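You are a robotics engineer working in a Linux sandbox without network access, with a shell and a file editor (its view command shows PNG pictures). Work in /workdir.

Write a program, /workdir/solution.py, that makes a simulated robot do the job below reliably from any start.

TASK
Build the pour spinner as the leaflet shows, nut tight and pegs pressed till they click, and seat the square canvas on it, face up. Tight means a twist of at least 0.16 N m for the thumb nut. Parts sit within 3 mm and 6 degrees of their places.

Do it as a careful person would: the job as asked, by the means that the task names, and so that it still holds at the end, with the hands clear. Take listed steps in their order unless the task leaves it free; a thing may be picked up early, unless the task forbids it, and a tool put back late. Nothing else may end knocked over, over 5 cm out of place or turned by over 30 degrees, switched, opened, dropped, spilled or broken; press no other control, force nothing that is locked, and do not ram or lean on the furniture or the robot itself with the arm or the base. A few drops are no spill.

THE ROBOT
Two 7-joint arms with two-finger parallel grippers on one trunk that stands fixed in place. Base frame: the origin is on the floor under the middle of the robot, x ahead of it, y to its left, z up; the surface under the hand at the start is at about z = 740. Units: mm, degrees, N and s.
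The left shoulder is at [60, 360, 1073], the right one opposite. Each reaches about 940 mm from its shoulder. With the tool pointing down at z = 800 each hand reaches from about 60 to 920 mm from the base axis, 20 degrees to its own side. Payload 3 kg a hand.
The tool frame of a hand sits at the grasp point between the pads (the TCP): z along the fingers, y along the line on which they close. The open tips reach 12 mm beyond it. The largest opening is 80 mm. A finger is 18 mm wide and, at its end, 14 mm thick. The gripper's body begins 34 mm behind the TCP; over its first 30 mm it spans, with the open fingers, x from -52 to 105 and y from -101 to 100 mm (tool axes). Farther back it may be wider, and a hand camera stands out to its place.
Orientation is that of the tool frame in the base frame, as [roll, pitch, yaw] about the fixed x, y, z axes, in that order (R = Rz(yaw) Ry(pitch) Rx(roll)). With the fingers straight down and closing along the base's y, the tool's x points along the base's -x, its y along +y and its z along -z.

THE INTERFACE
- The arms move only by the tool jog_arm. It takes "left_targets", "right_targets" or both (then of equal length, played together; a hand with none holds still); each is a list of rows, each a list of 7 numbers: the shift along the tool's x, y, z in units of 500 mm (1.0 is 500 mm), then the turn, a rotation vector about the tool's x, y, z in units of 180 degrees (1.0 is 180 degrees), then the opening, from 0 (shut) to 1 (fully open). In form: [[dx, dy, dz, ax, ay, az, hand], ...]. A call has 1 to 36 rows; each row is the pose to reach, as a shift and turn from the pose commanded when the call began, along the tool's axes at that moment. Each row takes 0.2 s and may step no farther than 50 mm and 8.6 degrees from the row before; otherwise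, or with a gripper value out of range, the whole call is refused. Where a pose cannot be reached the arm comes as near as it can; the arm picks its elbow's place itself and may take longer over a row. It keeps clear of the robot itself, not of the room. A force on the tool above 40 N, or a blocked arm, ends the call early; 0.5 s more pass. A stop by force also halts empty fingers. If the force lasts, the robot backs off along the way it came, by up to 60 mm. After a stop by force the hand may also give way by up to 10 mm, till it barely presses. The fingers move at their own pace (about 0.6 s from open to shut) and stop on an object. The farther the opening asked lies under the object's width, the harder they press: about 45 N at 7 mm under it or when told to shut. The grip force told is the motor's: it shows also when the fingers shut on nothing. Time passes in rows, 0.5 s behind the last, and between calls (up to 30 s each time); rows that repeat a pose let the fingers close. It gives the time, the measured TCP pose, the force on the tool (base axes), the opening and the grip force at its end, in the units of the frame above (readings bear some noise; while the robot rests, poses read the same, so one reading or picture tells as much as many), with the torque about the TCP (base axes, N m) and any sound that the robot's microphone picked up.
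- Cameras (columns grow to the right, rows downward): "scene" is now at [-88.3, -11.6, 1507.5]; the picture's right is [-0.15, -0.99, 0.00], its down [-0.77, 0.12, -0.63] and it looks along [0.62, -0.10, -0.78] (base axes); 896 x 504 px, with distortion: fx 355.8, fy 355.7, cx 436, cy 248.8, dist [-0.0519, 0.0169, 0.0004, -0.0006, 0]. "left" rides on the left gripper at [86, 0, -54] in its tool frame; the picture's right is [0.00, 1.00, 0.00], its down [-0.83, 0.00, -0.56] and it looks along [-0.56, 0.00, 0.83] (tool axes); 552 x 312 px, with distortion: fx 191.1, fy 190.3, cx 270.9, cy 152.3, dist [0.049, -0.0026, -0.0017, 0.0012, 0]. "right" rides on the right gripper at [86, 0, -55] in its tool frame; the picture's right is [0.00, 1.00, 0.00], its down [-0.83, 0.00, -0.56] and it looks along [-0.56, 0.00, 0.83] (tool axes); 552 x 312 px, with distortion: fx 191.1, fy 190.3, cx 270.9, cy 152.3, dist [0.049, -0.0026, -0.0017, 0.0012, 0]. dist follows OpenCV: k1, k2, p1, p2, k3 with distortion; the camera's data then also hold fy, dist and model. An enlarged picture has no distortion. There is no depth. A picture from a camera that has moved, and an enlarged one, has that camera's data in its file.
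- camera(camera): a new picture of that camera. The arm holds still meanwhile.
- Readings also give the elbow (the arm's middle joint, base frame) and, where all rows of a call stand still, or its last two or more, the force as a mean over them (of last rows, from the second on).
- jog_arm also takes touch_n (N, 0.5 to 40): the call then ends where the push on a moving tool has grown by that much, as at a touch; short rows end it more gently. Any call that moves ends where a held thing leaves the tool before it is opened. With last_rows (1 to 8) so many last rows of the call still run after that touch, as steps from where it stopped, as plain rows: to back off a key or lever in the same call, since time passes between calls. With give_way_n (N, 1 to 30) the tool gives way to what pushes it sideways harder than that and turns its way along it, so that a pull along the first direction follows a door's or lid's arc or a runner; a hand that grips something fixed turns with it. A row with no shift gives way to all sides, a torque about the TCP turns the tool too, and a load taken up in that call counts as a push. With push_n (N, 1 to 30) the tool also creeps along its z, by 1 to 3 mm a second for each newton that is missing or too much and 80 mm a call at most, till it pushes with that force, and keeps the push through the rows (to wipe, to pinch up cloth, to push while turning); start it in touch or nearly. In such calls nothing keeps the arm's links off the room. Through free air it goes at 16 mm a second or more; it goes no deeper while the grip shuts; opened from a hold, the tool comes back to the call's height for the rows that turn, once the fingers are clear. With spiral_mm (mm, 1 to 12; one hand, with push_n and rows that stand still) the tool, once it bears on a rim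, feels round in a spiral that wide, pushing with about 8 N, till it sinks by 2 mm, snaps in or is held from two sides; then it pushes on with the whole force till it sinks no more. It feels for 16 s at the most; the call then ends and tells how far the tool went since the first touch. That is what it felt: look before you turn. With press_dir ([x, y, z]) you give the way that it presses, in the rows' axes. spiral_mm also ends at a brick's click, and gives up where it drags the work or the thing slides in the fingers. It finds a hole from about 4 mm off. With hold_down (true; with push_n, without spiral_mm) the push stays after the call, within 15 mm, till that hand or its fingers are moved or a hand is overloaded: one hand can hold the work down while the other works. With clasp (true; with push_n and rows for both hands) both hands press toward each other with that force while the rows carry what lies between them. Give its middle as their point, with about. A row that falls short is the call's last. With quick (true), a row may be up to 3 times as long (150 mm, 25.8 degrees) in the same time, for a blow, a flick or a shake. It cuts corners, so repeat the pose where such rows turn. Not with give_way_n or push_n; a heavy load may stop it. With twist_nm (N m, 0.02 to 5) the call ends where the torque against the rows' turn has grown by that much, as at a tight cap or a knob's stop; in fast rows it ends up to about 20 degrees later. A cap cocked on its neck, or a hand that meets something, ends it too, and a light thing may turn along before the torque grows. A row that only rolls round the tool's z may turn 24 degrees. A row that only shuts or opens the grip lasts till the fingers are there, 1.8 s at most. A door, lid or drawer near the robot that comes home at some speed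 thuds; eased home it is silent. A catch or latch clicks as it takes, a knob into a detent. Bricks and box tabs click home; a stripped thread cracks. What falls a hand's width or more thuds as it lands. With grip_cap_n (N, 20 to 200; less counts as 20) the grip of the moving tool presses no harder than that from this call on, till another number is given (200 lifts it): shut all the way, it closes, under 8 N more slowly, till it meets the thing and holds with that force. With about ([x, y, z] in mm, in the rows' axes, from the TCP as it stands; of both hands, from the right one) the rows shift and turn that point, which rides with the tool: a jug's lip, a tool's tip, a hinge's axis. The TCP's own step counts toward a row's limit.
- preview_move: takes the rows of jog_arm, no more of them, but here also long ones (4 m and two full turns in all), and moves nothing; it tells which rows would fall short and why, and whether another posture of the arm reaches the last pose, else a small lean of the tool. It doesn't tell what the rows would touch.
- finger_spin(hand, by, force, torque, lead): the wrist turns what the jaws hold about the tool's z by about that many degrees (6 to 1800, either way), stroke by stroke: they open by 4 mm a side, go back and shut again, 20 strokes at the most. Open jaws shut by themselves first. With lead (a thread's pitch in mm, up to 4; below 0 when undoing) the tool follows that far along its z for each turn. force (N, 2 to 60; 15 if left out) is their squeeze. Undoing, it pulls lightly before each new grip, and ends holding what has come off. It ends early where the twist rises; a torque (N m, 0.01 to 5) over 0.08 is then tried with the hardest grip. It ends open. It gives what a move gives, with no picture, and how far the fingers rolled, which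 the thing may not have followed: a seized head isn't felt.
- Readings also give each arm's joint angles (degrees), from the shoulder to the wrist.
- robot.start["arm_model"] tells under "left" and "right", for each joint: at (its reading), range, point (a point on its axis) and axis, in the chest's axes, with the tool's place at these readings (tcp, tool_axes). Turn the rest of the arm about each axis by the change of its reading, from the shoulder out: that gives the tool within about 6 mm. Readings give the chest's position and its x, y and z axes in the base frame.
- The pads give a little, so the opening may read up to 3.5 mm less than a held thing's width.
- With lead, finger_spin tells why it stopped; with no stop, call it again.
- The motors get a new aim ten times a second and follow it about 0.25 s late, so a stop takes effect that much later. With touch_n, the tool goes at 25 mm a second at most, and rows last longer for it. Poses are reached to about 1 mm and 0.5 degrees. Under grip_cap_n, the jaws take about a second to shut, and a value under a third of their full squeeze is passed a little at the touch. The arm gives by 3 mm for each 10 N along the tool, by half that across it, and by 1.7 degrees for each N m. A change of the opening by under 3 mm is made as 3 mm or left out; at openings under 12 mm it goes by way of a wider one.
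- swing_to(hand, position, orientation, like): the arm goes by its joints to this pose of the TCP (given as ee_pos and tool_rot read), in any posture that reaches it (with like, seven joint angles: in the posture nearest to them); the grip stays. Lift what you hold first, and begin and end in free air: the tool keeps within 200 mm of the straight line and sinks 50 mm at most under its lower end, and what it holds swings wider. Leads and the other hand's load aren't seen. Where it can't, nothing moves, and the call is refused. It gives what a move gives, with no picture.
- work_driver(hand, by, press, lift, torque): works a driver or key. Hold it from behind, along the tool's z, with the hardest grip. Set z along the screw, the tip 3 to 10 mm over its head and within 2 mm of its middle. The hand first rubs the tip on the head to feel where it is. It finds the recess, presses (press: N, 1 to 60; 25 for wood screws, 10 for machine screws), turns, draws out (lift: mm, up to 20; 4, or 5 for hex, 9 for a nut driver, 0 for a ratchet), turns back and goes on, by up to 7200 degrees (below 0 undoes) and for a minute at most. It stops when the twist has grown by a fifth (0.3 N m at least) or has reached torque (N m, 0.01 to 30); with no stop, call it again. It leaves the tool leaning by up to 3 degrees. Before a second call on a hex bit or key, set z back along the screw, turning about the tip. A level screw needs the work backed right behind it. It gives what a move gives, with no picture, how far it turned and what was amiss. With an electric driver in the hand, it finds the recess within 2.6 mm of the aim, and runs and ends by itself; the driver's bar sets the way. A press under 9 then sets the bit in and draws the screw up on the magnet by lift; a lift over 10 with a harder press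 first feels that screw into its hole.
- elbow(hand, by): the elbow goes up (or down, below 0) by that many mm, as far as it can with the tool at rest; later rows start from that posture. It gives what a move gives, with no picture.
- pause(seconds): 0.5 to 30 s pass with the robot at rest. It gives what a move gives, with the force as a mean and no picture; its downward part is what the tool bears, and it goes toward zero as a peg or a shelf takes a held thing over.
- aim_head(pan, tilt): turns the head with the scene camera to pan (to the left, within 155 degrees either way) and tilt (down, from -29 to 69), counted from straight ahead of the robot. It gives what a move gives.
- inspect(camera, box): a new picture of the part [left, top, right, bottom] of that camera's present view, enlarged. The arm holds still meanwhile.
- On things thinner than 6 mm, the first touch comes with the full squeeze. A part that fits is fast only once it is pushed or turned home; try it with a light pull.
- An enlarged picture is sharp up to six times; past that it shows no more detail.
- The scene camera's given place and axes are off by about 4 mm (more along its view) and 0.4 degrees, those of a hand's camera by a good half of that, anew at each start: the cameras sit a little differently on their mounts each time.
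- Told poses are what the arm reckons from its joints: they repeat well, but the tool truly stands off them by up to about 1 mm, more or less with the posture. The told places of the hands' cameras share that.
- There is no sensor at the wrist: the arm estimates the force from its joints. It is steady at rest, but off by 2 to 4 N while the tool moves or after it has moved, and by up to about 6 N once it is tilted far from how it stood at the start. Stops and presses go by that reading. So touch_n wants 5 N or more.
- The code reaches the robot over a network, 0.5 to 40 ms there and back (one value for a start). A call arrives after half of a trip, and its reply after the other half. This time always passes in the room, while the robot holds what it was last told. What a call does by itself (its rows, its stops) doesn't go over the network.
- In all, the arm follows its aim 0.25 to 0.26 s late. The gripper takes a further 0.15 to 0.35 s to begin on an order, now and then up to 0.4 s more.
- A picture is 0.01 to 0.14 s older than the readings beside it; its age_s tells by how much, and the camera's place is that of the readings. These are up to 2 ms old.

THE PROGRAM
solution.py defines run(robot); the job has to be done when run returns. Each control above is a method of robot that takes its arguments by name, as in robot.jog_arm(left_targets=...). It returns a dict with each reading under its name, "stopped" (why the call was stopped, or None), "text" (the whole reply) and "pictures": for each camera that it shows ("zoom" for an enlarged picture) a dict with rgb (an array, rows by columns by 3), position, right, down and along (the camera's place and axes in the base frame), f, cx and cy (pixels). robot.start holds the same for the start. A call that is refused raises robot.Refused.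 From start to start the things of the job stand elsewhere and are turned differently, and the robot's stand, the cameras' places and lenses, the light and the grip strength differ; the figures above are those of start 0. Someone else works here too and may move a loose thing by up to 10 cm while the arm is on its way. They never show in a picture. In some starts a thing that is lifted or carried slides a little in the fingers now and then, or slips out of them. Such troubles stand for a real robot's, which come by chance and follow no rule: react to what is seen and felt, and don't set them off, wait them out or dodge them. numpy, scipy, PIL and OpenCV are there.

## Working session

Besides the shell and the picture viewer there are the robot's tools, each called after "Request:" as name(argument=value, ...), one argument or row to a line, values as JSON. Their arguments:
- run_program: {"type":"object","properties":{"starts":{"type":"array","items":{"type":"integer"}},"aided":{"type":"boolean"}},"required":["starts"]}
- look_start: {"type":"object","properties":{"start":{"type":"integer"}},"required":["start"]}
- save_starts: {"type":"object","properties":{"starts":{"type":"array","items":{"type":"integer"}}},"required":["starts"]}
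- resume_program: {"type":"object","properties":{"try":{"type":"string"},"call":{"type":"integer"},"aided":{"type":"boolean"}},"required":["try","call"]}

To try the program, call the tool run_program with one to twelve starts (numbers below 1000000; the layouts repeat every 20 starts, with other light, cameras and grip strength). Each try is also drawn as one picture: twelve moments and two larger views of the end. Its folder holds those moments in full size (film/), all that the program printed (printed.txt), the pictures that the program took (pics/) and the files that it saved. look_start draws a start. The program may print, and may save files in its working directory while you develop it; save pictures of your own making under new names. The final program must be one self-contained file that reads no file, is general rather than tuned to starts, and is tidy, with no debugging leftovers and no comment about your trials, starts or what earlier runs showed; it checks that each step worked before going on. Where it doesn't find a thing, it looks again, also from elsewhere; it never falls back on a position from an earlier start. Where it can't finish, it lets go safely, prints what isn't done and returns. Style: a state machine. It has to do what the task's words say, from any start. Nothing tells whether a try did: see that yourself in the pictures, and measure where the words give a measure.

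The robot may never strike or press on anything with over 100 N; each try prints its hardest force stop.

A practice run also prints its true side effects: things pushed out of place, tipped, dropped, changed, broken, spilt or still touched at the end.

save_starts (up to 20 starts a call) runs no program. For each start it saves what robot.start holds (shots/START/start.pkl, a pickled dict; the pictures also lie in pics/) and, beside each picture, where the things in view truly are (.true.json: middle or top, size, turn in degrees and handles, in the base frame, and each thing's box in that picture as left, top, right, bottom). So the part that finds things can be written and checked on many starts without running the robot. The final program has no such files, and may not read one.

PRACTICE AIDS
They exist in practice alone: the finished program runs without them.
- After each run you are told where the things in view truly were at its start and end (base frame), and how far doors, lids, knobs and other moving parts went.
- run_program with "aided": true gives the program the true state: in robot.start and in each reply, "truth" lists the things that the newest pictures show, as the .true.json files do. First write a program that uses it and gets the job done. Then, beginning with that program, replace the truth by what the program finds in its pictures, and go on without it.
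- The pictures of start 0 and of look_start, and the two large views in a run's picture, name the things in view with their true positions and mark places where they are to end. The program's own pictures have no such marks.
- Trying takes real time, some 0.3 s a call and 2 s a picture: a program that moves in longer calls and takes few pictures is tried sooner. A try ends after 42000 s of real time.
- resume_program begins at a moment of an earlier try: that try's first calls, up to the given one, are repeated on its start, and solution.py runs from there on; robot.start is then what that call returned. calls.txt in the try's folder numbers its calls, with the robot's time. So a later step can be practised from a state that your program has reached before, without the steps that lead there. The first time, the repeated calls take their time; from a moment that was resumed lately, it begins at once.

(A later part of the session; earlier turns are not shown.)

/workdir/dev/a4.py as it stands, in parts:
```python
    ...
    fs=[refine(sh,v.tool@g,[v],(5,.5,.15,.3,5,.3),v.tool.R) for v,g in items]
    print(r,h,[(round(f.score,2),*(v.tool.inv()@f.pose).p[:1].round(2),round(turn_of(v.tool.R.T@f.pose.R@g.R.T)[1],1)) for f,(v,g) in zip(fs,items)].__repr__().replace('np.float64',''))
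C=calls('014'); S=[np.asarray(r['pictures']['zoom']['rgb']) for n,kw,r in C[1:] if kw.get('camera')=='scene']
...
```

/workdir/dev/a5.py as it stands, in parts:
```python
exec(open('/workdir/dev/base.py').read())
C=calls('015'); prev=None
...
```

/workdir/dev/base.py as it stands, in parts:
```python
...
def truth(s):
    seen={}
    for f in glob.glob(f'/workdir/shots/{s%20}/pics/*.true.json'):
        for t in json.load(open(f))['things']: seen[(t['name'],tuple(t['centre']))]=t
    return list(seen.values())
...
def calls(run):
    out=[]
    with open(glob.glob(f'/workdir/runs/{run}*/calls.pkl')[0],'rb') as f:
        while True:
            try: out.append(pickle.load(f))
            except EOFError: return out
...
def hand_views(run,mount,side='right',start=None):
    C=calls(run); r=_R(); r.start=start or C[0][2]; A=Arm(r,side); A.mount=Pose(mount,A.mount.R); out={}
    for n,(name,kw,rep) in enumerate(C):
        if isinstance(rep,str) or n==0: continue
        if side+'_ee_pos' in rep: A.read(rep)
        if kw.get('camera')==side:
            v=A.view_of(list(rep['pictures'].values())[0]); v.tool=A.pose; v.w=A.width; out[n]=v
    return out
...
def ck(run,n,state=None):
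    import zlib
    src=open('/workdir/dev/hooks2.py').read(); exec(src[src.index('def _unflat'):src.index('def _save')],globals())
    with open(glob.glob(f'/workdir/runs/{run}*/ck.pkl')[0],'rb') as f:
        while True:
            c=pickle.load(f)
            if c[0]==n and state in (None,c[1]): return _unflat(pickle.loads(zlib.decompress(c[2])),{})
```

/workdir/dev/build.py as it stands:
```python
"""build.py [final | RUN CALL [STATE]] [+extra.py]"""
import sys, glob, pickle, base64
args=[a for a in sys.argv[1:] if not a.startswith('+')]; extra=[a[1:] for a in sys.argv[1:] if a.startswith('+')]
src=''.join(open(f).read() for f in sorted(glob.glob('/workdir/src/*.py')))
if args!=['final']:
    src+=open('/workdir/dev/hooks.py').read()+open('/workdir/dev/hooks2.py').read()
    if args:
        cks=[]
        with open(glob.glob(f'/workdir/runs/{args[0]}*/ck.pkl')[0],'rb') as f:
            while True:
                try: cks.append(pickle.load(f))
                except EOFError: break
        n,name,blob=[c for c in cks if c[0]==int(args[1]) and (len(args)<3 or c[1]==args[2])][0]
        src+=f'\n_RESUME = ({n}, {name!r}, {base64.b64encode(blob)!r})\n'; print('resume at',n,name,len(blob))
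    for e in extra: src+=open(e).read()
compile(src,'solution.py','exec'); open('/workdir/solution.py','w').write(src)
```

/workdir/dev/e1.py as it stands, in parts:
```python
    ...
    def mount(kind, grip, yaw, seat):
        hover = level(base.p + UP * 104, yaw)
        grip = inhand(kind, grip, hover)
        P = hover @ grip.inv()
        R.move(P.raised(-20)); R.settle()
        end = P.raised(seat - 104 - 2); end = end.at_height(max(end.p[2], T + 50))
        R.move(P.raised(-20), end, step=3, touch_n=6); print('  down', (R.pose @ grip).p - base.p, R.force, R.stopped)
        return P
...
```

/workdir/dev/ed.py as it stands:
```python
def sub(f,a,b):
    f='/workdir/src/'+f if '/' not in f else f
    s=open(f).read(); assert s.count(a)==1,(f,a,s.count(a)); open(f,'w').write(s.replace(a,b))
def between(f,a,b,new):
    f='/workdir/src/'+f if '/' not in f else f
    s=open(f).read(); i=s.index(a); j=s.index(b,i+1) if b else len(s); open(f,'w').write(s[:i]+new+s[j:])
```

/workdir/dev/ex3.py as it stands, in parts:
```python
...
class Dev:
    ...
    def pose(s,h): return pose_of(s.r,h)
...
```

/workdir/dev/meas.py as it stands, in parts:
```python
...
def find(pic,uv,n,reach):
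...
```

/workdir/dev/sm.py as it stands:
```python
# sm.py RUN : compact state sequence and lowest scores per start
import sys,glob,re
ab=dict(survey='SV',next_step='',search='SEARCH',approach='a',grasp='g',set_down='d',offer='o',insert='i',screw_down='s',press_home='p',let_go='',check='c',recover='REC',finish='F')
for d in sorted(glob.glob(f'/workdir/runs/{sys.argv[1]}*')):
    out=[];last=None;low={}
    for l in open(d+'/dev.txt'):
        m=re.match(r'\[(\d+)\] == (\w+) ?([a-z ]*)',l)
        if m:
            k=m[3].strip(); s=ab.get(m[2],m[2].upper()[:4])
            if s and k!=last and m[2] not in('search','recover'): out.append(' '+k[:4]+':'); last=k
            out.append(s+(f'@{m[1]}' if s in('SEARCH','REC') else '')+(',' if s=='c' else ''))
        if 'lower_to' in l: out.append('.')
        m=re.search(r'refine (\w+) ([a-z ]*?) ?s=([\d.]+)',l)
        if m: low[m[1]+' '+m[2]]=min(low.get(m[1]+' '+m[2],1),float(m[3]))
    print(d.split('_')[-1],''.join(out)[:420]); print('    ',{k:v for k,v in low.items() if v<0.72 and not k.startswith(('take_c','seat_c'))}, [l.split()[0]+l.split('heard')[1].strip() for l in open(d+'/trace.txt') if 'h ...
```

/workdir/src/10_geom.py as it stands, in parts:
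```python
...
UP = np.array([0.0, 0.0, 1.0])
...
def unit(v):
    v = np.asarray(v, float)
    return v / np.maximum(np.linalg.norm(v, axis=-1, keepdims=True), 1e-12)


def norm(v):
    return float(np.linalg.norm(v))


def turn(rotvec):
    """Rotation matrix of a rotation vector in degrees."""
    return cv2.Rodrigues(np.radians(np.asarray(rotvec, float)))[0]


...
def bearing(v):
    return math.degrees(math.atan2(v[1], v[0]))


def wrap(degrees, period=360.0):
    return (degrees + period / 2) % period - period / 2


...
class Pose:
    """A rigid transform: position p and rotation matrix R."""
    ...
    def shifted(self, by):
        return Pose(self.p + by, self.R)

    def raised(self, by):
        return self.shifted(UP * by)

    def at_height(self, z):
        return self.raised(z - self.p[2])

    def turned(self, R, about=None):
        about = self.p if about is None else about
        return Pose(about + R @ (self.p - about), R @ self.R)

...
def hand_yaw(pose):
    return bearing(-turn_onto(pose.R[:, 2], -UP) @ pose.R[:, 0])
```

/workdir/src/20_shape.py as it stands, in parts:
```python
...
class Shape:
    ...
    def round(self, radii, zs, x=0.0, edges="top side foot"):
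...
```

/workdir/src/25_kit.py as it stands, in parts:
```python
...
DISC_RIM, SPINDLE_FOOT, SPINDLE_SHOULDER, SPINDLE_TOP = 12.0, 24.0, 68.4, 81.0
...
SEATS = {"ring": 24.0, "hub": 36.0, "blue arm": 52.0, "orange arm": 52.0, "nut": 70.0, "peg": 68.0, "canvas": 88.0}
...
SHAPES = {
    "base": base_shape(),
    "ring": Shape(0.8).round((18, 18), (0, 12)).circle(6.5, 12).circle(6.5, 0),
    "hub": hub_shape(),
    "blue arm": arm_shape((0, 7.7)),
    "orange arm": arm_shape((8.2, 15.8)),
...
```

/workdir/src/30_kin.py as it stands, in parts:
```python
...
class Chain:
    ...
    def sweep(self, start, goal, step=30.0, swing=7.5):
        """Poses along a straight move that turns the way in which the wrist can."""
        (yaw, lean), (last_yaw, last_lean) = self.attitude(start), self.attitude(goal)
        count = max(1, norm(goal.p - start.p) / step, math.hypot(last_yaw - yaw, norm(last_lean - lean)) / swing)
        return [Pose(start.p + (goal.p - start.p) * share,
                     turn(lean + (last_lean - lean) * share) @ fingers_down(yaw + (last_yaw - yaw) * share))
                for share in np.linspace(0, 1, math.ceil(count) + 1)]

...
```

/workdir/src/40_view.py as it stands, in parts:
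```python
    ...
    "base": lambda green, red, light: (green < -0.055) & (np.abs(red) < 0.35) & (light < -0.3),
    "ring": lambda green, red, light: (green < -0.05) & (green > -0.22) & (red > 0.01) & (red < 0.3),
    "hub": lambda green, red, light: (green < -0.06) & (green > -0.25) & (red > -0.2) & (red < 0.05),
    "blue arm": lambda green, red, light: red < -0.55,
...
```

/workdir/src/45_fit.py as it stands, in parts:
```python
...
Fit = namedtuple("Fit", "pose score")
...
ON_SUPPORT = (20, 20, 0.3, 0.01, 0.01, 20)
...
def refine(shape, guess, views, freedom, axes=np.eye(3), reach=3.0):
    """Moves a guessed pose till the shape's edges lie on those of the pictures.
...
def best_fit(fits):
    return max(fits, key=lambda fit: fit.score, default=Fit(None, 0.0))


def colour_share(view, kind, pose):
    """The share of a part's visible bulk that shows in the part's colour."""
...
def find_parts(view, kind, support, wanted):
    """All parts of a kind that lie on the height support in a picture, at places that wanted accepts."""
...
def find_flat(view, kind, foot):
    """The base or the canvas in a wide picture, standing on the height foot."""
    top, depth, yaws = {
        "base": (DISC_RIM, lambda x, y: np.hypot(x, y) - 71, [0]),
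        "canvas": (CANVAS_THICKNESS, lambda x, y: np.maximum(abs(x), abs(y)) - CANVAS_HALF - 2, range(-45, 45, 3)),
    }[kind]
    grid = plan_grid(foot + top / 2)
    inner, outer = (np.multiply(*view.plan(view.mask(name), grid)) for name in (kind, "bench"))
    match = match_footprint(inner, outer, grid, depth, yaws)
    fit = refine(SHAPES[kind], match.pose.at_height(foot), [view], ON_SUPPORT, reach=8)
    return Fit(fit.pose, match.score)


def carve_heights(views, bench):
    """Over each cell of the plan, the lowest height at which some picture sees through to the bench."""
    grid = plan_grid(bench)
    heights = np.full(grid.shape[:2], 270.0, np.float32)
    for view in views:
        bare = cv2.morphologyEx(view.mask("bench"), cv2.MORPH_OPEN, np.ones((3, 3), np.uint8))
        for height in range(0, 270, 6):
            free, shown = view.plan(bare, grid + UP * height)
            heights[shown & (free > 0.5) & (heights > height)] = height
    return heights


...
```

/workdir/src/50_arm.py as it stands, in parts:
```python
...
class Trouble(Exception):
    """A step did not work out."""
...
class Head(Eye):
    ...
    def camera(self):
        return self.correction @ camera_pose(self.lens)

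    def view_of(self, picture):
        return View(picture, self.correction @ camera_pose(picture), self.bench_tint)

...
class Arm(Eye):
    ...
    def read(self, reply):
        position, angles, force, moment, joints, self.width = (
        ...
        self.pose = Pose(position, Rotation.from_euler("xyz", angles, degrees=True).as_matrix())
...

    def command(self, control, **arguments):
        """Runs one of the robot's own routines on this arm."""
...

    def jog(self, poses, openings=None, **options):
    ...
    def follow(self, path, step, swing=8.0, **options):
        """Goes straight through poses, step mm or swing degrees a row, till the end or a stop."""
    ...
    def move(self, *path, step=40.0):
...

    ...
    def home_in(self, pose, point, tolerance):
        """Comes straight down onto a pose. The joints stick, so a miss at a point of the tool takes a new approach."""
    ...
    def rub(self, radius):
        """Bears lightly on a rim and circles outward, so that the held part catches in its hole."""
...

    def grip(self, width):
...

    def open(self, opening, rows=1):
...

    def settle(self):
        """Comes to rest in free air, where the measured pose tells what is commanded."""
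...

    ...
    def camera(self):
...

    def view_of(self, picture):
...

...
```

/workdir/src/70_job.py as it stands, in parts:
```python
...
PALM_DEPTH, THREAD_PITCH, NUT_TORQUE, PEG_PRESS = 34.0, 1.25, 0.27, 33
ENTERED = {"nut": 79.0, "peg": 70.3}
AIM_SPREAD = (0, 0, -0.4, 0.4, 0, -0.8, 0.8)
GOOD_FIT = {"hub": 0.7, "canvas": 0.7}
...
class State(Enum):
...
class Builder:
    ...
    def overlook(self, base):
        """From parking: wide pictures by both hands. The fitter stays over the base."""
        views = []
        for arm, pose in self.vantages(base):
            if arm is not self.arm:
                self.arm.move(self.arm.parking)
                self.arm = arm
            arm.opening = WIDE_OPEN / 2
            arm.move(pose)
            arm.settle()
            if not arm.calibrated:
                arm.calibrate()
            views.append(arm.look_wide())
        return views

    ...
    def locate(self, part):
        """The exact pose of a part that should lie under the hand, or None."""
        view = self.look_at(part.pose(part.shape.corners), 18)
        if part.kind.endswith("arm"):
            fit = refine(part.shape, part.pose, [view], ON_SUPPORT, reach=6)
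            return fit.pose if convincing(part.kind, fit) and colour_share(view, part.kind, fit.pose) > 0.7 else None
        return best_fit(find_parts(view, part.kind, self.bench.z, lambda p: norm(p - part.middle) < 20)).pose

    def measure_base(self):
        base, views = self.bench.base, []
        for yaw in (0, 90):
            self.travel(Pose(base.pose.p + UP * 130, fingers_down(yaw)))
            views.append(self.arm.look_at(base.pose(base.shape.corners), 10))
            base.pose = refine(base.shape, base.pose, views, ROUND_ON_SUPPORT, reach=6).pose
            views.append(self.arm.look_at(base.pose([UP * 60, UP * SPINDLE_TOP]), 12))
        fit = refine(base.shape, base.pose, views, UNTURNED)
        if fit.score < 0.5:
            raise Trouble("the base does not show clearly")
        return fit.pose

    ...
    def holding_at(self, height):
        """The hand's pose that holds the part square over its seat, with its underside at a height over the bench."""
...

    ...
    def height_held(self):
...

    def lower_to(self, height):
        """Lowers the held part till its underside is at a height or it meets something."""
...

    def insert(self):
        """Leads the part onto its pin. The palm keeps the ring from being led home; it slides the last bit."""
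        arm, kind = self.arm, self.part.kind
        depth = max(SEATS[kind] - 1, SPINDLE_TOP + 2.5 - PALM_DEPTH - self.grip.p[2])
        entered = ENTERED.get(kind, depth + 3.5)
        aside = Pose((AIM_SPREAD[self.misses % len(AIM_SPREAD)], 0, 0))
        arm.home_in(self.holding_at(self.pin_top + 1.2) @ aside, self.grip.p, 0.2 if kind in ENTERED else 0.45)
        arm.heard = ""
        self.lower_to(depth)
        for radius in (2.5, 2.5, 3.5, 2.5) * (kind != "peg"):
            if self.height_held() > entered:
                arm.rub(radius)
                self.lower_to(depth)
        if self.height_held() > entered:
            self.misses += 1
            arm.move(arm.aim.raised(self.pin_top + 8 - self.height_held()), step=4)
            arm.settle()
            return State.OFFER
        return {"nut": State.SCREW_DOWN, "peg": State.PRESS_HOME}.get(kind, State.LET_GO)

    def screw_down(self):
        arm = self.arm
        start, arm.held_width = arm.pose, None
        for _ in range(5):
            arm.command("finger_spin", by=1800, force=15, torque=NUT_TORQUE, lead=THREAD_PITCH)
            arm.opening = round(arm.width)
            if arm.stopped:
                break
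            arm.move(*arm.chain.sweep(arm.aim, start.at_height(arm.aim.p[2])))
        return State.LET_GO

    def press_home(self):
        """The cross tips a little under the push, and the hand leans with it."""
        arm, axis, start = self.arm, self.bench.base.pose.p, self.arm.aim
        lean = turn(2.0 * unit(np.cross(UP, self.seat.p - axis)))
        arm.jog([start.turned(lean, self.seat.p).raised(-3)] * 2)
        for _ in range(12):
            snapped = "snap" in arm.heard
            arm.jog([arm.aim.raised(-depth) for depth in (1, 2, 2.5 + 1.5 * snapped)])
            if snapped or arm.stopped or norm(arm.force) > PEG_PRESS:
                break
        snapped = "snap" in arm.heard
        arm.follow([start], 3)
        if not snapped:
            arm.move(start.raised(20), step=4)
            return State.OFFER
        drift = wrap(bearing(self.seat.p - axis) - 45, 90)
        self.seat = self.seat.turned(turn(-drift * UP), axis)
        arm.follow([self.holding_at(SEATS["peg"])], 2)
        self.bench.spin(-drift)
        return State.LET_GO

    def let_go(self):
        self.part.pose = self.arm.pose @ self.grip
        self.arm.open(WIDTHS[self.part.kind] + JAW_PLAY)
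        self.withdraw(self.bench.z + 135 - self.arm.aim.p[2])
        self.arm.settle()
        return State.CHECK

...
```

```bash
cd /workdir && cat > dev/x1.py <<'EOF'

def _before(b, state):
    a = b.arm; start = a.pose; a.held_width = None
    def nut():
        r = b.robot.camera(camera='right')
        return next((t['yaw'] for t in r['truth'] if 'nut' in t['name']), None)
    def spin(tq):
        for _ in range(5):
            a.heard = ''
            a.command("finger_spin", by=1800, force=15, torque=tq, lead=THREAD_PITCH); a.opening = round(a.width)
            stop = a.stopped; print('spin', tq, stop, a.heard[a.heard.find('fingers rolled'):][:40].replace('\n', ' '), nut())
            a.move(*a.chain.sweep(a.aim, start.at_height(a.aim.p[2])))
            if stop: break
    def twist(limit, n):
        a.settle(); m0 = a.moment[2]; a.jog([a.aim], [0]); y0 = hand_yaw(a.pose); a.heard = ''
        print('m', m0, a.moment[2], end=': ')
        for k in range(n):
            a.jog([a.aim.turned(turn(-UP * (1 if k < 6 else 3)))] * 2)
            print(f'{wrap(y0 - hand_yaw(a.pose)):.1f}/{a.moment[2]}/{nut() if k % 2 else ""}', end=' ')
            if abs(a.moment[2]) > limit or 'heard' in a.heard: break
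        print(a.heard[a.heard.find('heard'):][:20]); a.open(44); a.move(*a.chain.sweep(a.aim, start.at_height(a.aim.p[2]))); print('after', nut())
    spin(0.05); twist(0.1, 20); spin(0.27); twist(1.3, 24)
    return State.DONE
EOF
python3 dev/build.py 017_start0 152 +dev/x1.py
```

```text
resume at 152 screw_down 668561
```

Request:
resume_program(
  try="017_start0",
  call=152,
  aided=true,
)

```text
start 0: the program ran to its end; ended at 569 s after 71 calls; force stops 0; side effects: none; picture: runs/018_start0/film.png
truly, at the start (base frame, mm): thrust ring middle [392.0, 100.0, 746.0], turned 77.0 degrees; slotted hub middle [373.0, -226.0, 754.0], turned 141.0 degrees; blue spinner arm middle [567.0, 65.0, 753.0], turned -1.0 degrees; orange spinner arm middle [630.0, 115.0, 753.0], turned 3.0 degrees; square canvas middle [630.0, -332.0, 783.0], turned -93.0 degrees; thumb nut middle [488.0, -221.0, 747.0], turned -94.0 degrees; canvas peg middle [662.0, 168.0, 752.0], turned 112.0 degrees; canvas peg middle [356.0, -45.0, 752.0], turned 66.0 degrees; canvas peg middle [722.0, -133.0, 752.0], turned -120.0 degrees; canvas peg middle [461.0, -343.0, 752.0], turned 35.0 degrees; long whisk middle [635.0, 233.0, 841.0], turned -90.0 degrees; canvas rest middle [630.0, -332.0, 757.0], turned -93.0 degrees; red-tipped battery middle [635.0, 285.0, 771.0], turned -90.0 degrees; whisk holder middle [635.0, 280.0, 814.0], turned -90.0 degrees; battery cap middle [510.0, 235.0, 752.0], turned -90.0 degrees; red-tipped battery middle [635.0, 330.0, 771.0], turned -90.0 degrees
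truly, at the end (base frame, mm): slotted hub middle [610.0, -90.0, 790.0], turned 134.0 degrees; blue spinner arm middle [610.0, -90.0, 805.0], turned 134.0 degrees; orange spinner arm middle [610.0, -89.0, 805.0], turned -136.0 degrees; square canvas middle [630.0, -332.0, 783.0], turned -93.0 degrees; thumb nut middle [610.0, -90.0, 817.0], turned 41.0 degrees; canvas peg middle [662.0, 168.0, 752.0], turned 112.0 degrees; canvas peg middle [356.0, -45.0, 752.0], turned 66.0 degrees; canvas peg middle [314.0, 128.0, 752.0], turned -169.0 degrees; canvas peg middle [461.0, -343.0, 752.0], turned 35.0 degrees; spinner base middle [610.0, -90.0, 780.0], turned -90.0 degrees; spinner leaflet middle [863.0, -39.0, 873.0], turned -92.0 degrees; canvas rest middle [630.0, -332.0, 757.0], turned -93.0 degrees; long whisk middle [635.0, 233.0, 841.0], turned -90.0 degrees; battery cap middle [510.0, 235.0, 752.0], turned -90.0 degrees; mixer arm middle [485.0, 634.0, 750.0], turned -90.0 degrees; whisk holder middle [635.0, 280.0, 814.0], turned -90.0 degrees
spin 0.05 None fingers rolled: 540.0 strokes: 9 -138.0
spin 0.05 None fingers rolled: 421.0 strokes: 9 151.0
spin 0.05 the twist at the wrist rose to the torque asked for fingers rolled: 130.0 strokes: 5 stopped 21.0
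m -0.02 -0.01: 1.0/0.01/ 2.0/0.09/19.0 2.9/0.09/ 3.9/0.07/17.0 4.9/0.03/ 5.9/0.06/15.0 9.0/0.08/ 12.0/0.23/9.0 ]
after 9.0
spin 0.27 the twist at the wrist rose to the torque asked for fingers rolled: 1093.0 strokes: 9 stoppe 42.0
m 0.15 0.14: 0.2/0.53/ 1.3/0.47/41.0 2.1/0.43/ 3.3/0.41/41.0 4.2/0.43/ 5.6/0.31/41.0 8.8/0.32/ 11.6/0.22/41.0 15.1/0.06/ 17.6/0.26/41.0 20.1/0.48/ 23.0/0.63/41.0 26.1/0.6/ 29.5/0.55/41.0 32.4/0.64/ 35.6/0.4/41.0 38.7/0.38/ 41.8/0.23/41.0 44.8/0.07/ 47.6/0.32/41.0 50.1/0.58/ 52.8/0.68/41.0 56.3/0.6/ 59.1/0.6/41.0 ]
after 41.0
steps done 4 cpu 1
```

```bash
cd /workdir
python3 - <<'EOF'
exec(open('dev/ed.py').read())
sub('40_view.py','(green < -0.06) & (green > -0.25) & (red > -0.2) & (red < 0.05),','(abs(green + 0.155) < 0.095) & (abs(red + 0.075) < 0.125) & (light > -0.55),')
sub('40_view.py','(green < -0.05) & (green > -0.22) & (red > 0.01) & (red < 0.3),','(abs(green + 0.135) < 0.085) & (abs(red - 0.155) < 0.145) & (light > -0.55),')
between('45_fit.py','''    fit = refine(SHAPES[kind], match.pose''','def carve','''    fit = best_fit(refine(SHAPES[kind], match.pose.at_height(foot).shifted((*by, 0)), [view], ON_SUPPORT, reach=6)
                   for by in product((-8, 0, 8), repeat=2))
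    return Fit(fit.pose, match.score)


''')
between('70_job.py','''        if part.kind.endswith("arm"):
            fit = refine''','    def measure_base','''        fit = refine(part.shape, part.pose, [view], ON_SUPPORT, reach=6)
        if fit.score > 0.8 and colour_share(view, part.kind, fit.pose) > 0.8:
            return fit.pose
        return best_fit(find_parts(view, part.kind, self.bench.z, lambda p: norm(p - part.middle) < 25)).pose

''')
between('70_job.py','    def screw_down','    def let_go','''    def screw_down(self):
        """A single rise of the twist may be a stiff spot; the nut is tight when it rises twice in a row."""
        arm, rises = self.arm, 0
        start, arm.held_width = arm.pose, None
        for _ in range(8):
            arm.command("finger_spin", by=1800, force=15, torque=NUT_TORQUE, lead=THREAD_PITCH)
            arm.opening = round(arm.width)
            if arm.stopped and "twist" not in arm.stopped:
                break
            rises = rises + 1 if arm.stopped else 0
            if rises == 2:
                return State.LET_GO
            arm.move(*arm.chain.sweep(arm.aim, start.at_height(arm.aim.p[2])))
        raise Trouble("the nut did not come tight")

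    def press_home(self):
        """The cross tips a little under the push, and the hand leans with it."""
        arm, axis, start = self.arm, self.bench.base.pose.p, self.arm.aim
        lean = turn(2.0 * unit(np.cross(UP, self.seat.p - axis)))
        arm.jog([start.turned(lean, self.seat.p).raised(-3)] * 2)
        for _ in range(12):
            snapped = "snap" in arm.heard
            arm.jog([arm.aim.raised(-depth) for depth in (1, 2, 2.5 + 1.5 * snapped)])
            beside_hole = arm.force[2] > 9 and self.height_held() > SEATS["peg"] + 1.5
            if snapped or beside_hole or arm.stopped or norm(arm.force) > PEG_PRESS:
                break
        arm.follow([start], 3)
        if "snap" not in arm.heard:
            return self.lift_off()
        drift = wrap(bearing(self.seat.p - axis) - 45, 90)
        self.seat = self.seat.turned(turn(-drift * UP), axis)
        arm.follow([self.holding_at(SEATS["peg"])], 2)
        self.bench.spin(-drift)
        return State.LET_GO

''')
between('70_job.py','    def insert(','    def screw_down','''    def lift_off(self):
        """Takes the part back up, to aim anew."""
        self.misses += 1
        self.arm.move(self.arm.aim.raised(self.pin_top + 8 - self.height_held()), step=4)
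        self.arm.settle()
        return State.OFFER

    def insert(self):
        """Leads the part onto its pin. The palm keeps the ring from being led home; it slides the last bit."""
        arm, kind = self.arm, self.part.kind
        aside = Pose((AIM_SPREAD[self.misses % len(AIM_SPREAD)], 0, 0))
        arm.home_in(self.holding_at(self.pin_top + 1.2) @ aside, self.grip.p, 0.25 if kind in ("nut", "peg") else 0.45)
        arm.heard = ""
        depth = max(SEATS[kind] - 1, SPINDLE_TOP + 2.5 - PALM_DEPTH - self.grip.p[2])
        self.lower_to(depth)
        if kind == "peg":
            return State.PRESS_HOME
        entered = SPINDLE_TOP - 2 if kind == "nut" else depth + 3.5
        for radius in (2.5, 2.5, 3.5, 2.5):
            if self.height_held() > entered:
                arm.rub(radius)
                self.lower_to(depth)
        if self.height_held() > entered:
            return self.lift_off()
        return State.SCREW_DOWN if kind == "nut" else State.LET_GO

''')
sub('70_job.py','''ENTERED = {"nut": 79.0, "peg": 70.3}
''','')
EOF
cat > dev/a6.py <<'EOF'
exec(open('/workdir/dev/base.py').read())
for s in (0,1,2,3,5,6,7,8,9):
    run=f'017_start{s}'; C=calls(run); n=next(i for i,c in enumerate(C) if c[0]=='inspect' and c[1]['camera']=='scene')
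    b=ck(run,n); v=b.head.view_of(C[n][2]['pictures']['zoom']); t=time.time()
    f=find_flat(v,'canvas',b.bench.z+35); T={x['name']:x for x in truth(s)}
    out=[(f.pose.p-T['square canvas']['centre'])[:2].round(1),round(f.score,2),round(time.time()-t,1)]
    for k in ('hub','ring'): out+=[k,[round(x.score,2) for x in find_parts(v,k,b.bench.z,lambda p:True)]]
    V=hand_views(run,b.fitter.mount.p)
    import re
    for l in open(f'runs/{run}/dev.txt'):
        m=re.match(r'\[(\d+)\]    find_parts (hub|ring)',l)
        if m and int(m[1]) in V and int(m[1])<60:
            w=V[int(m[1])]; w.bench_tint=b.fitter.bench_tint; out+=[m[2],[round(x.score,2) for x in find_parts(w,m[2],b.bench.z,lambda p:True)]]
    print(s,str(out).replace('np.float64',''))
EOF
python3 dev/a6.py; python3 dev/build.py
```

```text
0 [array([-1.1, -1. ]), 0.85, 0.3, 'hub', [(0.86)], 'ring', [(0.96)], 'ring', [(0.98)], 'hub', [(0.88)]]
1 [array([ 2.5, -1.1]), 0.82, 0.3, 'hub', [(0.91)], 'ring', [(0.92)], 'ring', [(0.98)], 'hub', [(0.89)]]
2 [array([-3.9, -2.3]), 0.87, 0.3, 'hub', [(0.88)], 'ring', [(0.93)], 'ring', [(0.99)], 'hub', [(0.8)]]
3 [array([-2.2, -0.7]), 0.82, 0.3, 'hub', [(0.88)], 'ring', [(0.94)], 'ring', [(0.99)], 'hub', [(0.9)]]
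5 [array([ 0., -5.]), 0.81, 0.3, 'hub', [(0.86)], 'ring', [(0.95)], 'ring', [(0.99)], 'hub', []]
6 [array([-1.9,  3.6]), 0.91, 0.3, 'hub', [(0.84)], 'ring', [(0.94)], 'ring', [(0.98)], 'hub', []]
7 [array([-4. , -0.5]), 0.81, 0.3, 'hub', [(0.88)], 'ring', [(0.97)], 'ring', [(0.99)], 'hub', [], 'hub', [(0.9)]]
8 [array([-2.3, -0.5]), 0.86, 0.3, 'hub', [(0.84)], 'ring', [(0.92)], 'ring', [(0.98)], 'hub', [(0.88)]]
9 [array([-1.1,  1. ]), 0.87, 0.3, 'hub', [(0.86)], 'ring', [(0.97)], 'ring', [(0.99)], 'hub', [(0.9)], 'hub', [(0.9)]]
```

```bash
cd /workdir && ls && wc -l src/* && cat dev/build.py
```

```text
dev
pics
runs
shots
solution.py
src
start0
   13 src/00_head.py
  107 src/10_geom.py
  110 src/20_shape.py
  108 src/25_kit.py
   71 src/30_kin.py
  111 src/40_view.py
  208 src/45_fit.py
  176 src/50_arm.py
  108 src/55_bench.py
  156 src/58_plan.py
  525 src/70_job.py
 1693 total
"""build.py [final | RUN CALL [STATE]] [+extra.py]"""
import sys, glob, pickle, base64
args=[a for a in sys.argv[1:] if not a.startswith('+')]; extra=[a[1:] for a in sys.argv[1:] if a.startswith('+')]
src=''.join(open(f).read() for f in sorted(glob.glob('/workdir/src/*.py')))
if args!=['final']:
    src+=open('/workdir/dev/hooks.py').read()+open('/workdir/dev/hooks2.py').read()
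    if args:
        cks=[]
        with open(glob.glob(f'/workdir/runs/{args[0]}*/ck.pkl')[0],'rb') as f:
            while True:
                try: cks.append(pickle.load(f))
                except EOFError: break
        n,name,blob=[c for c in cks if c[0]==int(args[1]) and (len(args)<3 or c[1]==args[2])][0]
        src+=f'\n_RESUME = ({n}, {name!r}, {base64.b64encode(blob)!r})\n'; print('resume at',n,name,len(blob))
    for e in extra: src+=open(e).read()
compile(src,'solution.py','exec'); open('/workdir/solution.py','w').write(src)
```

```bash
cd /workdir && cat src/00_head.py src/10_geom.py src/20_shape.py src/25_kit.py
```

```text
"""Builds the pour spinner from its kit and seats the square canvas on it."""

import math
from collections import Counter, namedtuple
from enum import Enum, auto
from functools import cached_property, lru_cache
from itertools import product

import cv2
import numpy as np
from scipy.spatial import ConvexHull
from scipy.spatial.transform import Rotation

# ------------------------------------------------------------------ geometry

UP = np.array([0.0, 0.0, 1.0])


def vec(*values):
    return np.array(values, float)


def unit(v):
    v = np.asarray(v, float)
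    return v / np.maximum(np.linalg.norm(v, axis=-1, keepdims=True), 1e-12)


def norm(v):
    return float(np.linalg.norm(v))


def turn(rotvec):
    """Rotation matrix of a rotation vector in degrees."""
    return cv2.Rodrigues(np.radians(np.asarray(rotvec, float)))[0]


def turn_of(R):
    """Rotation vector, in degrees, of a rotation matrix."""
    return Rotation.from_matrix(R).as_rotvec(degrees=True)


def heading(degrees):
    return vec(math.cos(math.radians(degrees)), math.sin(math.radians(degrees)), 0)


def bearing(v):
    return math.degrees(math.atan2(v[1], v[0]))


def wrap(degrees, period=360.0):
    return (degrees + period / 2) % period - period / 2


def angle_between(a, b):
    return math.degrees(math.acos(float(np.clip(unit(a) @ unit(b), -1, 1))))


def turn_onto(a, b):
    """The smallest rotation that takes direction a to direction b."""
    return turn(unit(np.cross(a, b)) * angle_between(a, b))


class Pose:
    """A rigid transform: position p and rotation matrix R."""

    def __init__(self, p=(0, 0, 0), R=None):
        self.p = np.array(p, float)
        self.R = np.eye(3) if R is None else R

    def __matmul__(self, other):
        return Pose(self.p + self.R @ other.p, self.R @ other.R)

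    def __call__(self, points):
        return np.asarray(points, float) @ self.R.T + self.p

    def inv(self):
        return Pose(-self.R.T @ self.p, self.R.T)

    def shifted(self, by):
        return Pose(self.p + by, self.R)

    def raised(self, by):
        return self.shifted(UP * by)

    def at_height(self, z):
        return self.raised(z - self.p[2])

    def turned(self, R, about=None):
        about = self.p if about is None else about
        return Pose(about + R @ (self.p - about), R @ self.R)

    def toward(self, other, share):
        return Pose(self.p + (other.p - self.p) * share, turn(turn_of(other.R @ self.R.T) * share) @ self.R)

    def gap(self, other):
        """Distance in mm and angle in degrees to another pose."""
        cosine = (np.sum(self.R * other.R) - 1) / 2
        return norm(other.p - self.p), math.degrees(math.acos(min(1.0, max(-1.0, cosine))))

    @property
    def yaw(self):
        return bearing(self.R[:, 0])

    @property
    def tilt(self):
        return angle_between(self.R[:, 2], UP)


def level(p, yaw=0.0):
    return Pose(p, turn(UP * yaw))


def fingers_down(yaw):
    """Tool axes with the fingers down and the hand camera looking toward the bearing yaw."""
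    return turn(UP * yaw) @ np.diag([-1.0, 1.0, -1.0])


def hand_yaw(pose):
    return bearing(-turn_onto(pose.R[:, 2], -UP) @ pose.R[:, 0])

# ------------------------------------------------------------------ shapes

class Shape:
    """A rigid thing as sampled edges, round walls and convex solids, in its own frame."""

    def __init__(self, spacing=1.5):
        self.spacing = spacing
        self.points = np.zeros((0, 3))
        self.tangents = np.zeros((0, 3))
        self.walls = []
        self.solids = []
        self.hulls = []

    def _add(self, points, tangents):
        self.points = np.vstack([self.points, points])
        self.tangents = np.vstack([self.tangents, tangents])
        return self

    def _segment(self, a, b):
        count = max(2, int(norm(b - a) / self.spacing))
        share = ((np.arange(count) + 0.5) / count)[:, None]
        return a + (b - a) * share, np.tile(unit(b - a), (count, 1))

    def line(self, a, b):
        return self._add(*self._segment(vec(*a), vec(*b)))

    def circle(self, radius, z, x=0.0):
        count = max(24, int(2 * math.pi * radius / self.spacing))
        a = np.arange(count) * 2 * math.pi / count
        points = np.column_stack([x + radius * np.cos(a), radius * np.sin(a), np.full(count, float(z))])
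        return self._add(points, np.column_stack([-np.sin(a), np.cos(a), 0 * a]))

    def solid(self, corners):
        corners = np.array(corners, float)
        self.hulls.append(corners)
        self.solids.append(np.unique(np.round(ConvexHull(corners).equations, 5), axis=0))
        return self

    def block(self, xs, ys, zs, taper=0.0, edges="top side foot"):
        def ring(z, inset):
            x0, x1, y0, y1 = min(xs) + inset, max(xs) - inset, min(ys) + inset, max(ys) - inset
            return [(x0, y0, z), (x1, y0, z), (x1, y1, z), (x0, y1, z)]
        foot, top = ring(zs[0], 0), ring(zs[1], taper)
        for k in range(4):
            for kind, a, b in (("foot", foot[k - 1], foot[k]), ("top", top[k - 1], top[k]), ("side", foot[k], top[k])):
                if kind in edges:
                    self.line(a, b)
        return self.solid(foot + top)

    def round(self, radii, zs, x=0.0, edges="top side foot"):
        for kind, radius, z in zip(("foot", "top"), radii, zs):
            if kind in edges:
                self.circle(radius, z, x)
        if "side" in edges:
            self.walls.append((x, radii, zs))
        return self.solid([vec(x, 0, z) + radius * heading(a)
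                           for radius, z in zip(radii, zs) for a in range(0, 360, 10)])

    def add(self, other, pose, edges=True):
        """Takes in another shape; without edges it only hides what lies behind it."""
        for corners in other.hulls:
            self.solid(pose(corners))
        return self._add(pose(other.points), other.tangents @ pose.R.T) if edges else self

    def hides(self, points, eye, inset=0.12):
        """Which of the points lie behind or inside the solids, seen from eye."""
        hidden = np.zeros(len(points), bool)
        for planes in self.solids:
            near = points @ planes[:, :3].T + planes[:, 3] + inset
            rate = planes[:, :3] @ eye + planes[:, 3] + inset - near
            crossing = -near / np.where(np.abs(rate) < 1e-9, 1e-9, rate)
            enter = np.where(rate <= -1e-9, crossing, 0).max(1).clip(0)
            leave = np.where(rate > -1e-9, crossing, 1).min(1).clip(None, 1)
            hidden |= enter < leave
        return hidden

    def outline(self, eye):
        """Points and tangents of all the edges that show from eye."""
        points, tangents = [self.points], [self.tangents]
        for x, (r0, r1), (z0, z1) in self.walls:
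            sight = eye - vec(x, 0, z0)
            cosine = (r0 + (r1 - r0) * sight[2] / (z1 - z0)) / max(norm(sight[:2]), 1e-6)
            if abs(cosine) < 0.95:
                for side in (-1, 1):
                    out = heading(bearing(sight) + side * math.degrees(math.acos(cosine)))
                    line = self._segment(vec(x, 0, z0) + r0 * out, vec(x, 0, z1) + r1 * out)
                    points.append(line[0])
                    tangents.append(line[1])
        points, tangents = np.vstack(points), np.vstack(tangents)
        shown = ~self.hides(points, eye)
        return points[shown], tangents[shown]

    @cached_property
    def corners(self):
        return np.vstack(self.hulls)

    @cached_property
    def middle(self):
        return (self.points.min(0) + self.points.max(0)) / 2

    @cached_property
    def cloud(self):
        """Points that fill the shape, for keeping clear of it."""
        axes = [np.linspace(low + 0.2, high - 0.2, int((high - low) / 6) + 2)
                for low, high in zip(self.corners.min(0), self.corners.max(0))]
        grid = np.stack(np.meshgrid(*axes), -1).reshape(-1, 3)
        inside = np.any([(grid @ planes[:, :3].T + planes[:, 3]).max(1) < 0 for planes in self.solids], axis=0)
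        return np.vstack([grid[inside], self.points[::4]])


# ------------------------------------------------------------------ the kit (mm)

DISC_RIM, SPINDLE_FOOT, SPINDLE_SHOULDER, SPINDLE_TOP = 12.0, 24.0, 68.4, 81.0
STUD_REACH, STUD_HEIGHT, PEG_BODY = 88.5, 10.0, 20.0
REST_TOP, REST_HALF_WIDTH, CANVAS_HALF, CANVAS_THICKNESS = 35.0, 43.0, 90.0, 16.0
LEAFLET_HALF_WIDTH, LEAFLET_LEAN = 210.0, 30.0

# The height of each part's underside over the bench once it is fitted, and the width by which it is gripped.
SEATS = {"ring": 24.0, "hub": 36.0, "blue arm": 52.0, "orange arm": 52.0, "nut": 70.0, "peg": 68.0, "canvas": 88.0}
WIDTHS = {"ring": 36.0, "hub": 50.0, "blue arm": 24.0, "orange arm": 24.0, "nut": 29.5, "peg": 24.0, "canvas": 16.0}


def base_shape():
    shape = Shape(1.5).round((70, 70), (0, DISC_RIM)).round((70, 6), (DISC_RIM, SPINDLE_FOOT), edges="")
    shape.spacing = 0.6
    shape.round((6, 6), (SPINDLE_FOOT, SPINDLE_SHOULDER), edges="top side")
    shape.round((4, 4), (SPINDLE_SHOULDER, 79.2), edges="top side")
    return shape.round((4, 3), (79.2, SPINDLE_TOP), edges="top")


def hub_shape():
    shape = Shape(1).block((-25, 25), (-25, 25), (0, 15.8)).circle(6.7, 15.8).circle(6.7, 0)
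    for x, y in ((1, 1), (1, -1), (-1, 1), (-1, -1)):
        xs, ys = (12.5 * x, 25 * x), (12.5 * y, 25 * y)
        shape.block(xs, ys, (15, 26), edges="top side").block(xs, ys, (26, 29), 2, "top side")
    return shape


def arm_shape(bridge):
    shape = Shape(1.5).block((-12.4, 12.4), (-12, 12), bridge)
    for side in (-1, 1):
        shape.block((12.4 * side, 104 * side), (-12, 12), (0, 15.8))
    shape.spacing = 0.8
    for x in (-STUD_REACH, STUD_REACH):
        shape.round((4, 4), (15.8, 24.5), x, "top side").round((4, 2.5), (24.5, 26), x, "top")
    return shape.circle(6.6, bridge[0]).circle(6.6, bridge[1])


def peg_shape():
    shape = Shape(0.8).round((12, 12), (0, PEG_BODY)).circle(4.4, 0)
    shape.round((5, 5), (PEG_BODY, 24.2), edges="side foot")
    return shape.round((5, 2), (24.2, 29), edges="side top")


def rest_shape():
    shape = Shape(3)
    for side in (-1, 1):
        shape.block((-95, 95), (27 * side, REST_HALF_WIDTH * side), (0, REST_TOP))
    return shape


def leaflet_shape():
    """The leaning board, from the middle of its foot."""
    board = Shape(6).block((0, 6), (-LEAFLET_HALF_WIDTH, LEAFLET_HALF_WIDTH), (0, 300))
    return Shape().add(board, Pose(UP * 4, turn((0, LEAFLET_LEAN, 0))))


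def pads_shape(opening):
    """The edges of the finger pads that the hand's own camera sees, in the tool frame."""
    shape = Shape(0.5)
    for side in (-1, 1):
        face, root, back = (side * (opening / 2 + depth) for depth in (1.0, 8.4, 9.5))
        shape.line((8.75, back, -5), (8.75, back, 8)).line((8, root, -6), (-8, root, -6))
        shape.line((-8.75, face, -6), (-8.75, root, -6)).line((8.75, face, 9.2), (8.75, root, 9.2))
    return shape


SHAPES = {
    "base": base_shape(),
    "ring": Shape(0.8).round((18, 18), (0, 12)).circle(6.5, 12).circle(6.5, 0),
    "hub": hub_shape(),
    "blue arm": arm_shape((0, 7.7)),
    "orange arm": arm_shape((8.2, 15.8)),
    "nut": Shape(0.8).round((14.3, 14.3), (3.1, 14)).round((8, 8), (0, 3.1), edges="foot").circle(4.3, 0),
    "peg": peg_shape(),
    "canvas": Shape(3).block((-CANVAS_HALF, CANVAS_HALF), (-CANVAS_HALF, CANVAS_HALF), (0, CANVAS_THICKNESS)),
    "rest": rest_shape(),
    "leaflet": leaflet_shape(),
}


def finger_boxes(opening):
    """The two fingers as boxes (x, y and z ranges) in the tool frame."""
    boxes = []
    for side in (-1, 1):
        for width, inner, outer, zs in ((9, 0, 14, (-6, 12)), (10, 8, 20, (-14, -6)), (11, 12, 26, (-34, -14))):
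            boxes.append(((-width, width), sorted((side * (opening / 2 + inner), side * (opening / 2 + outer))), zs))
    return boxes


HAND_BOXES = [
    ((-20, 20), (-94, 94), (-40, -34)), ((-24, 24), (-100, 100), (-125, -40)),
    ((-52, -28), (-17, 17), (-80, -45)), ((78, 98), (-15, 15), (-82, -51)),
    ((30, 110), (-15, 15), (-96, -62)), ((-46, 46), (-46, 46), (-290, -90)),
]


def box_skin(box, spacing):
    axes = [np.linspace(low, high, math.ceil((high - low) / spacing) + 1) for low, high in box]
    grid = np.stack(np.meshgrid(*axes), -1).reshape(-1, 3)
    return grid[((grid == grid.min(0)) | (grid == grid.max(0))).any(1)]


@lru_cache
def hand_cloud(opening):
    """Points on the skin of the hand, in the tool frame."""
    return np.vstack([box_skin(box, 4) for box in finger_boxes(opening)] + [box_skin(box, 9) for box in HAND_BOXES])
```

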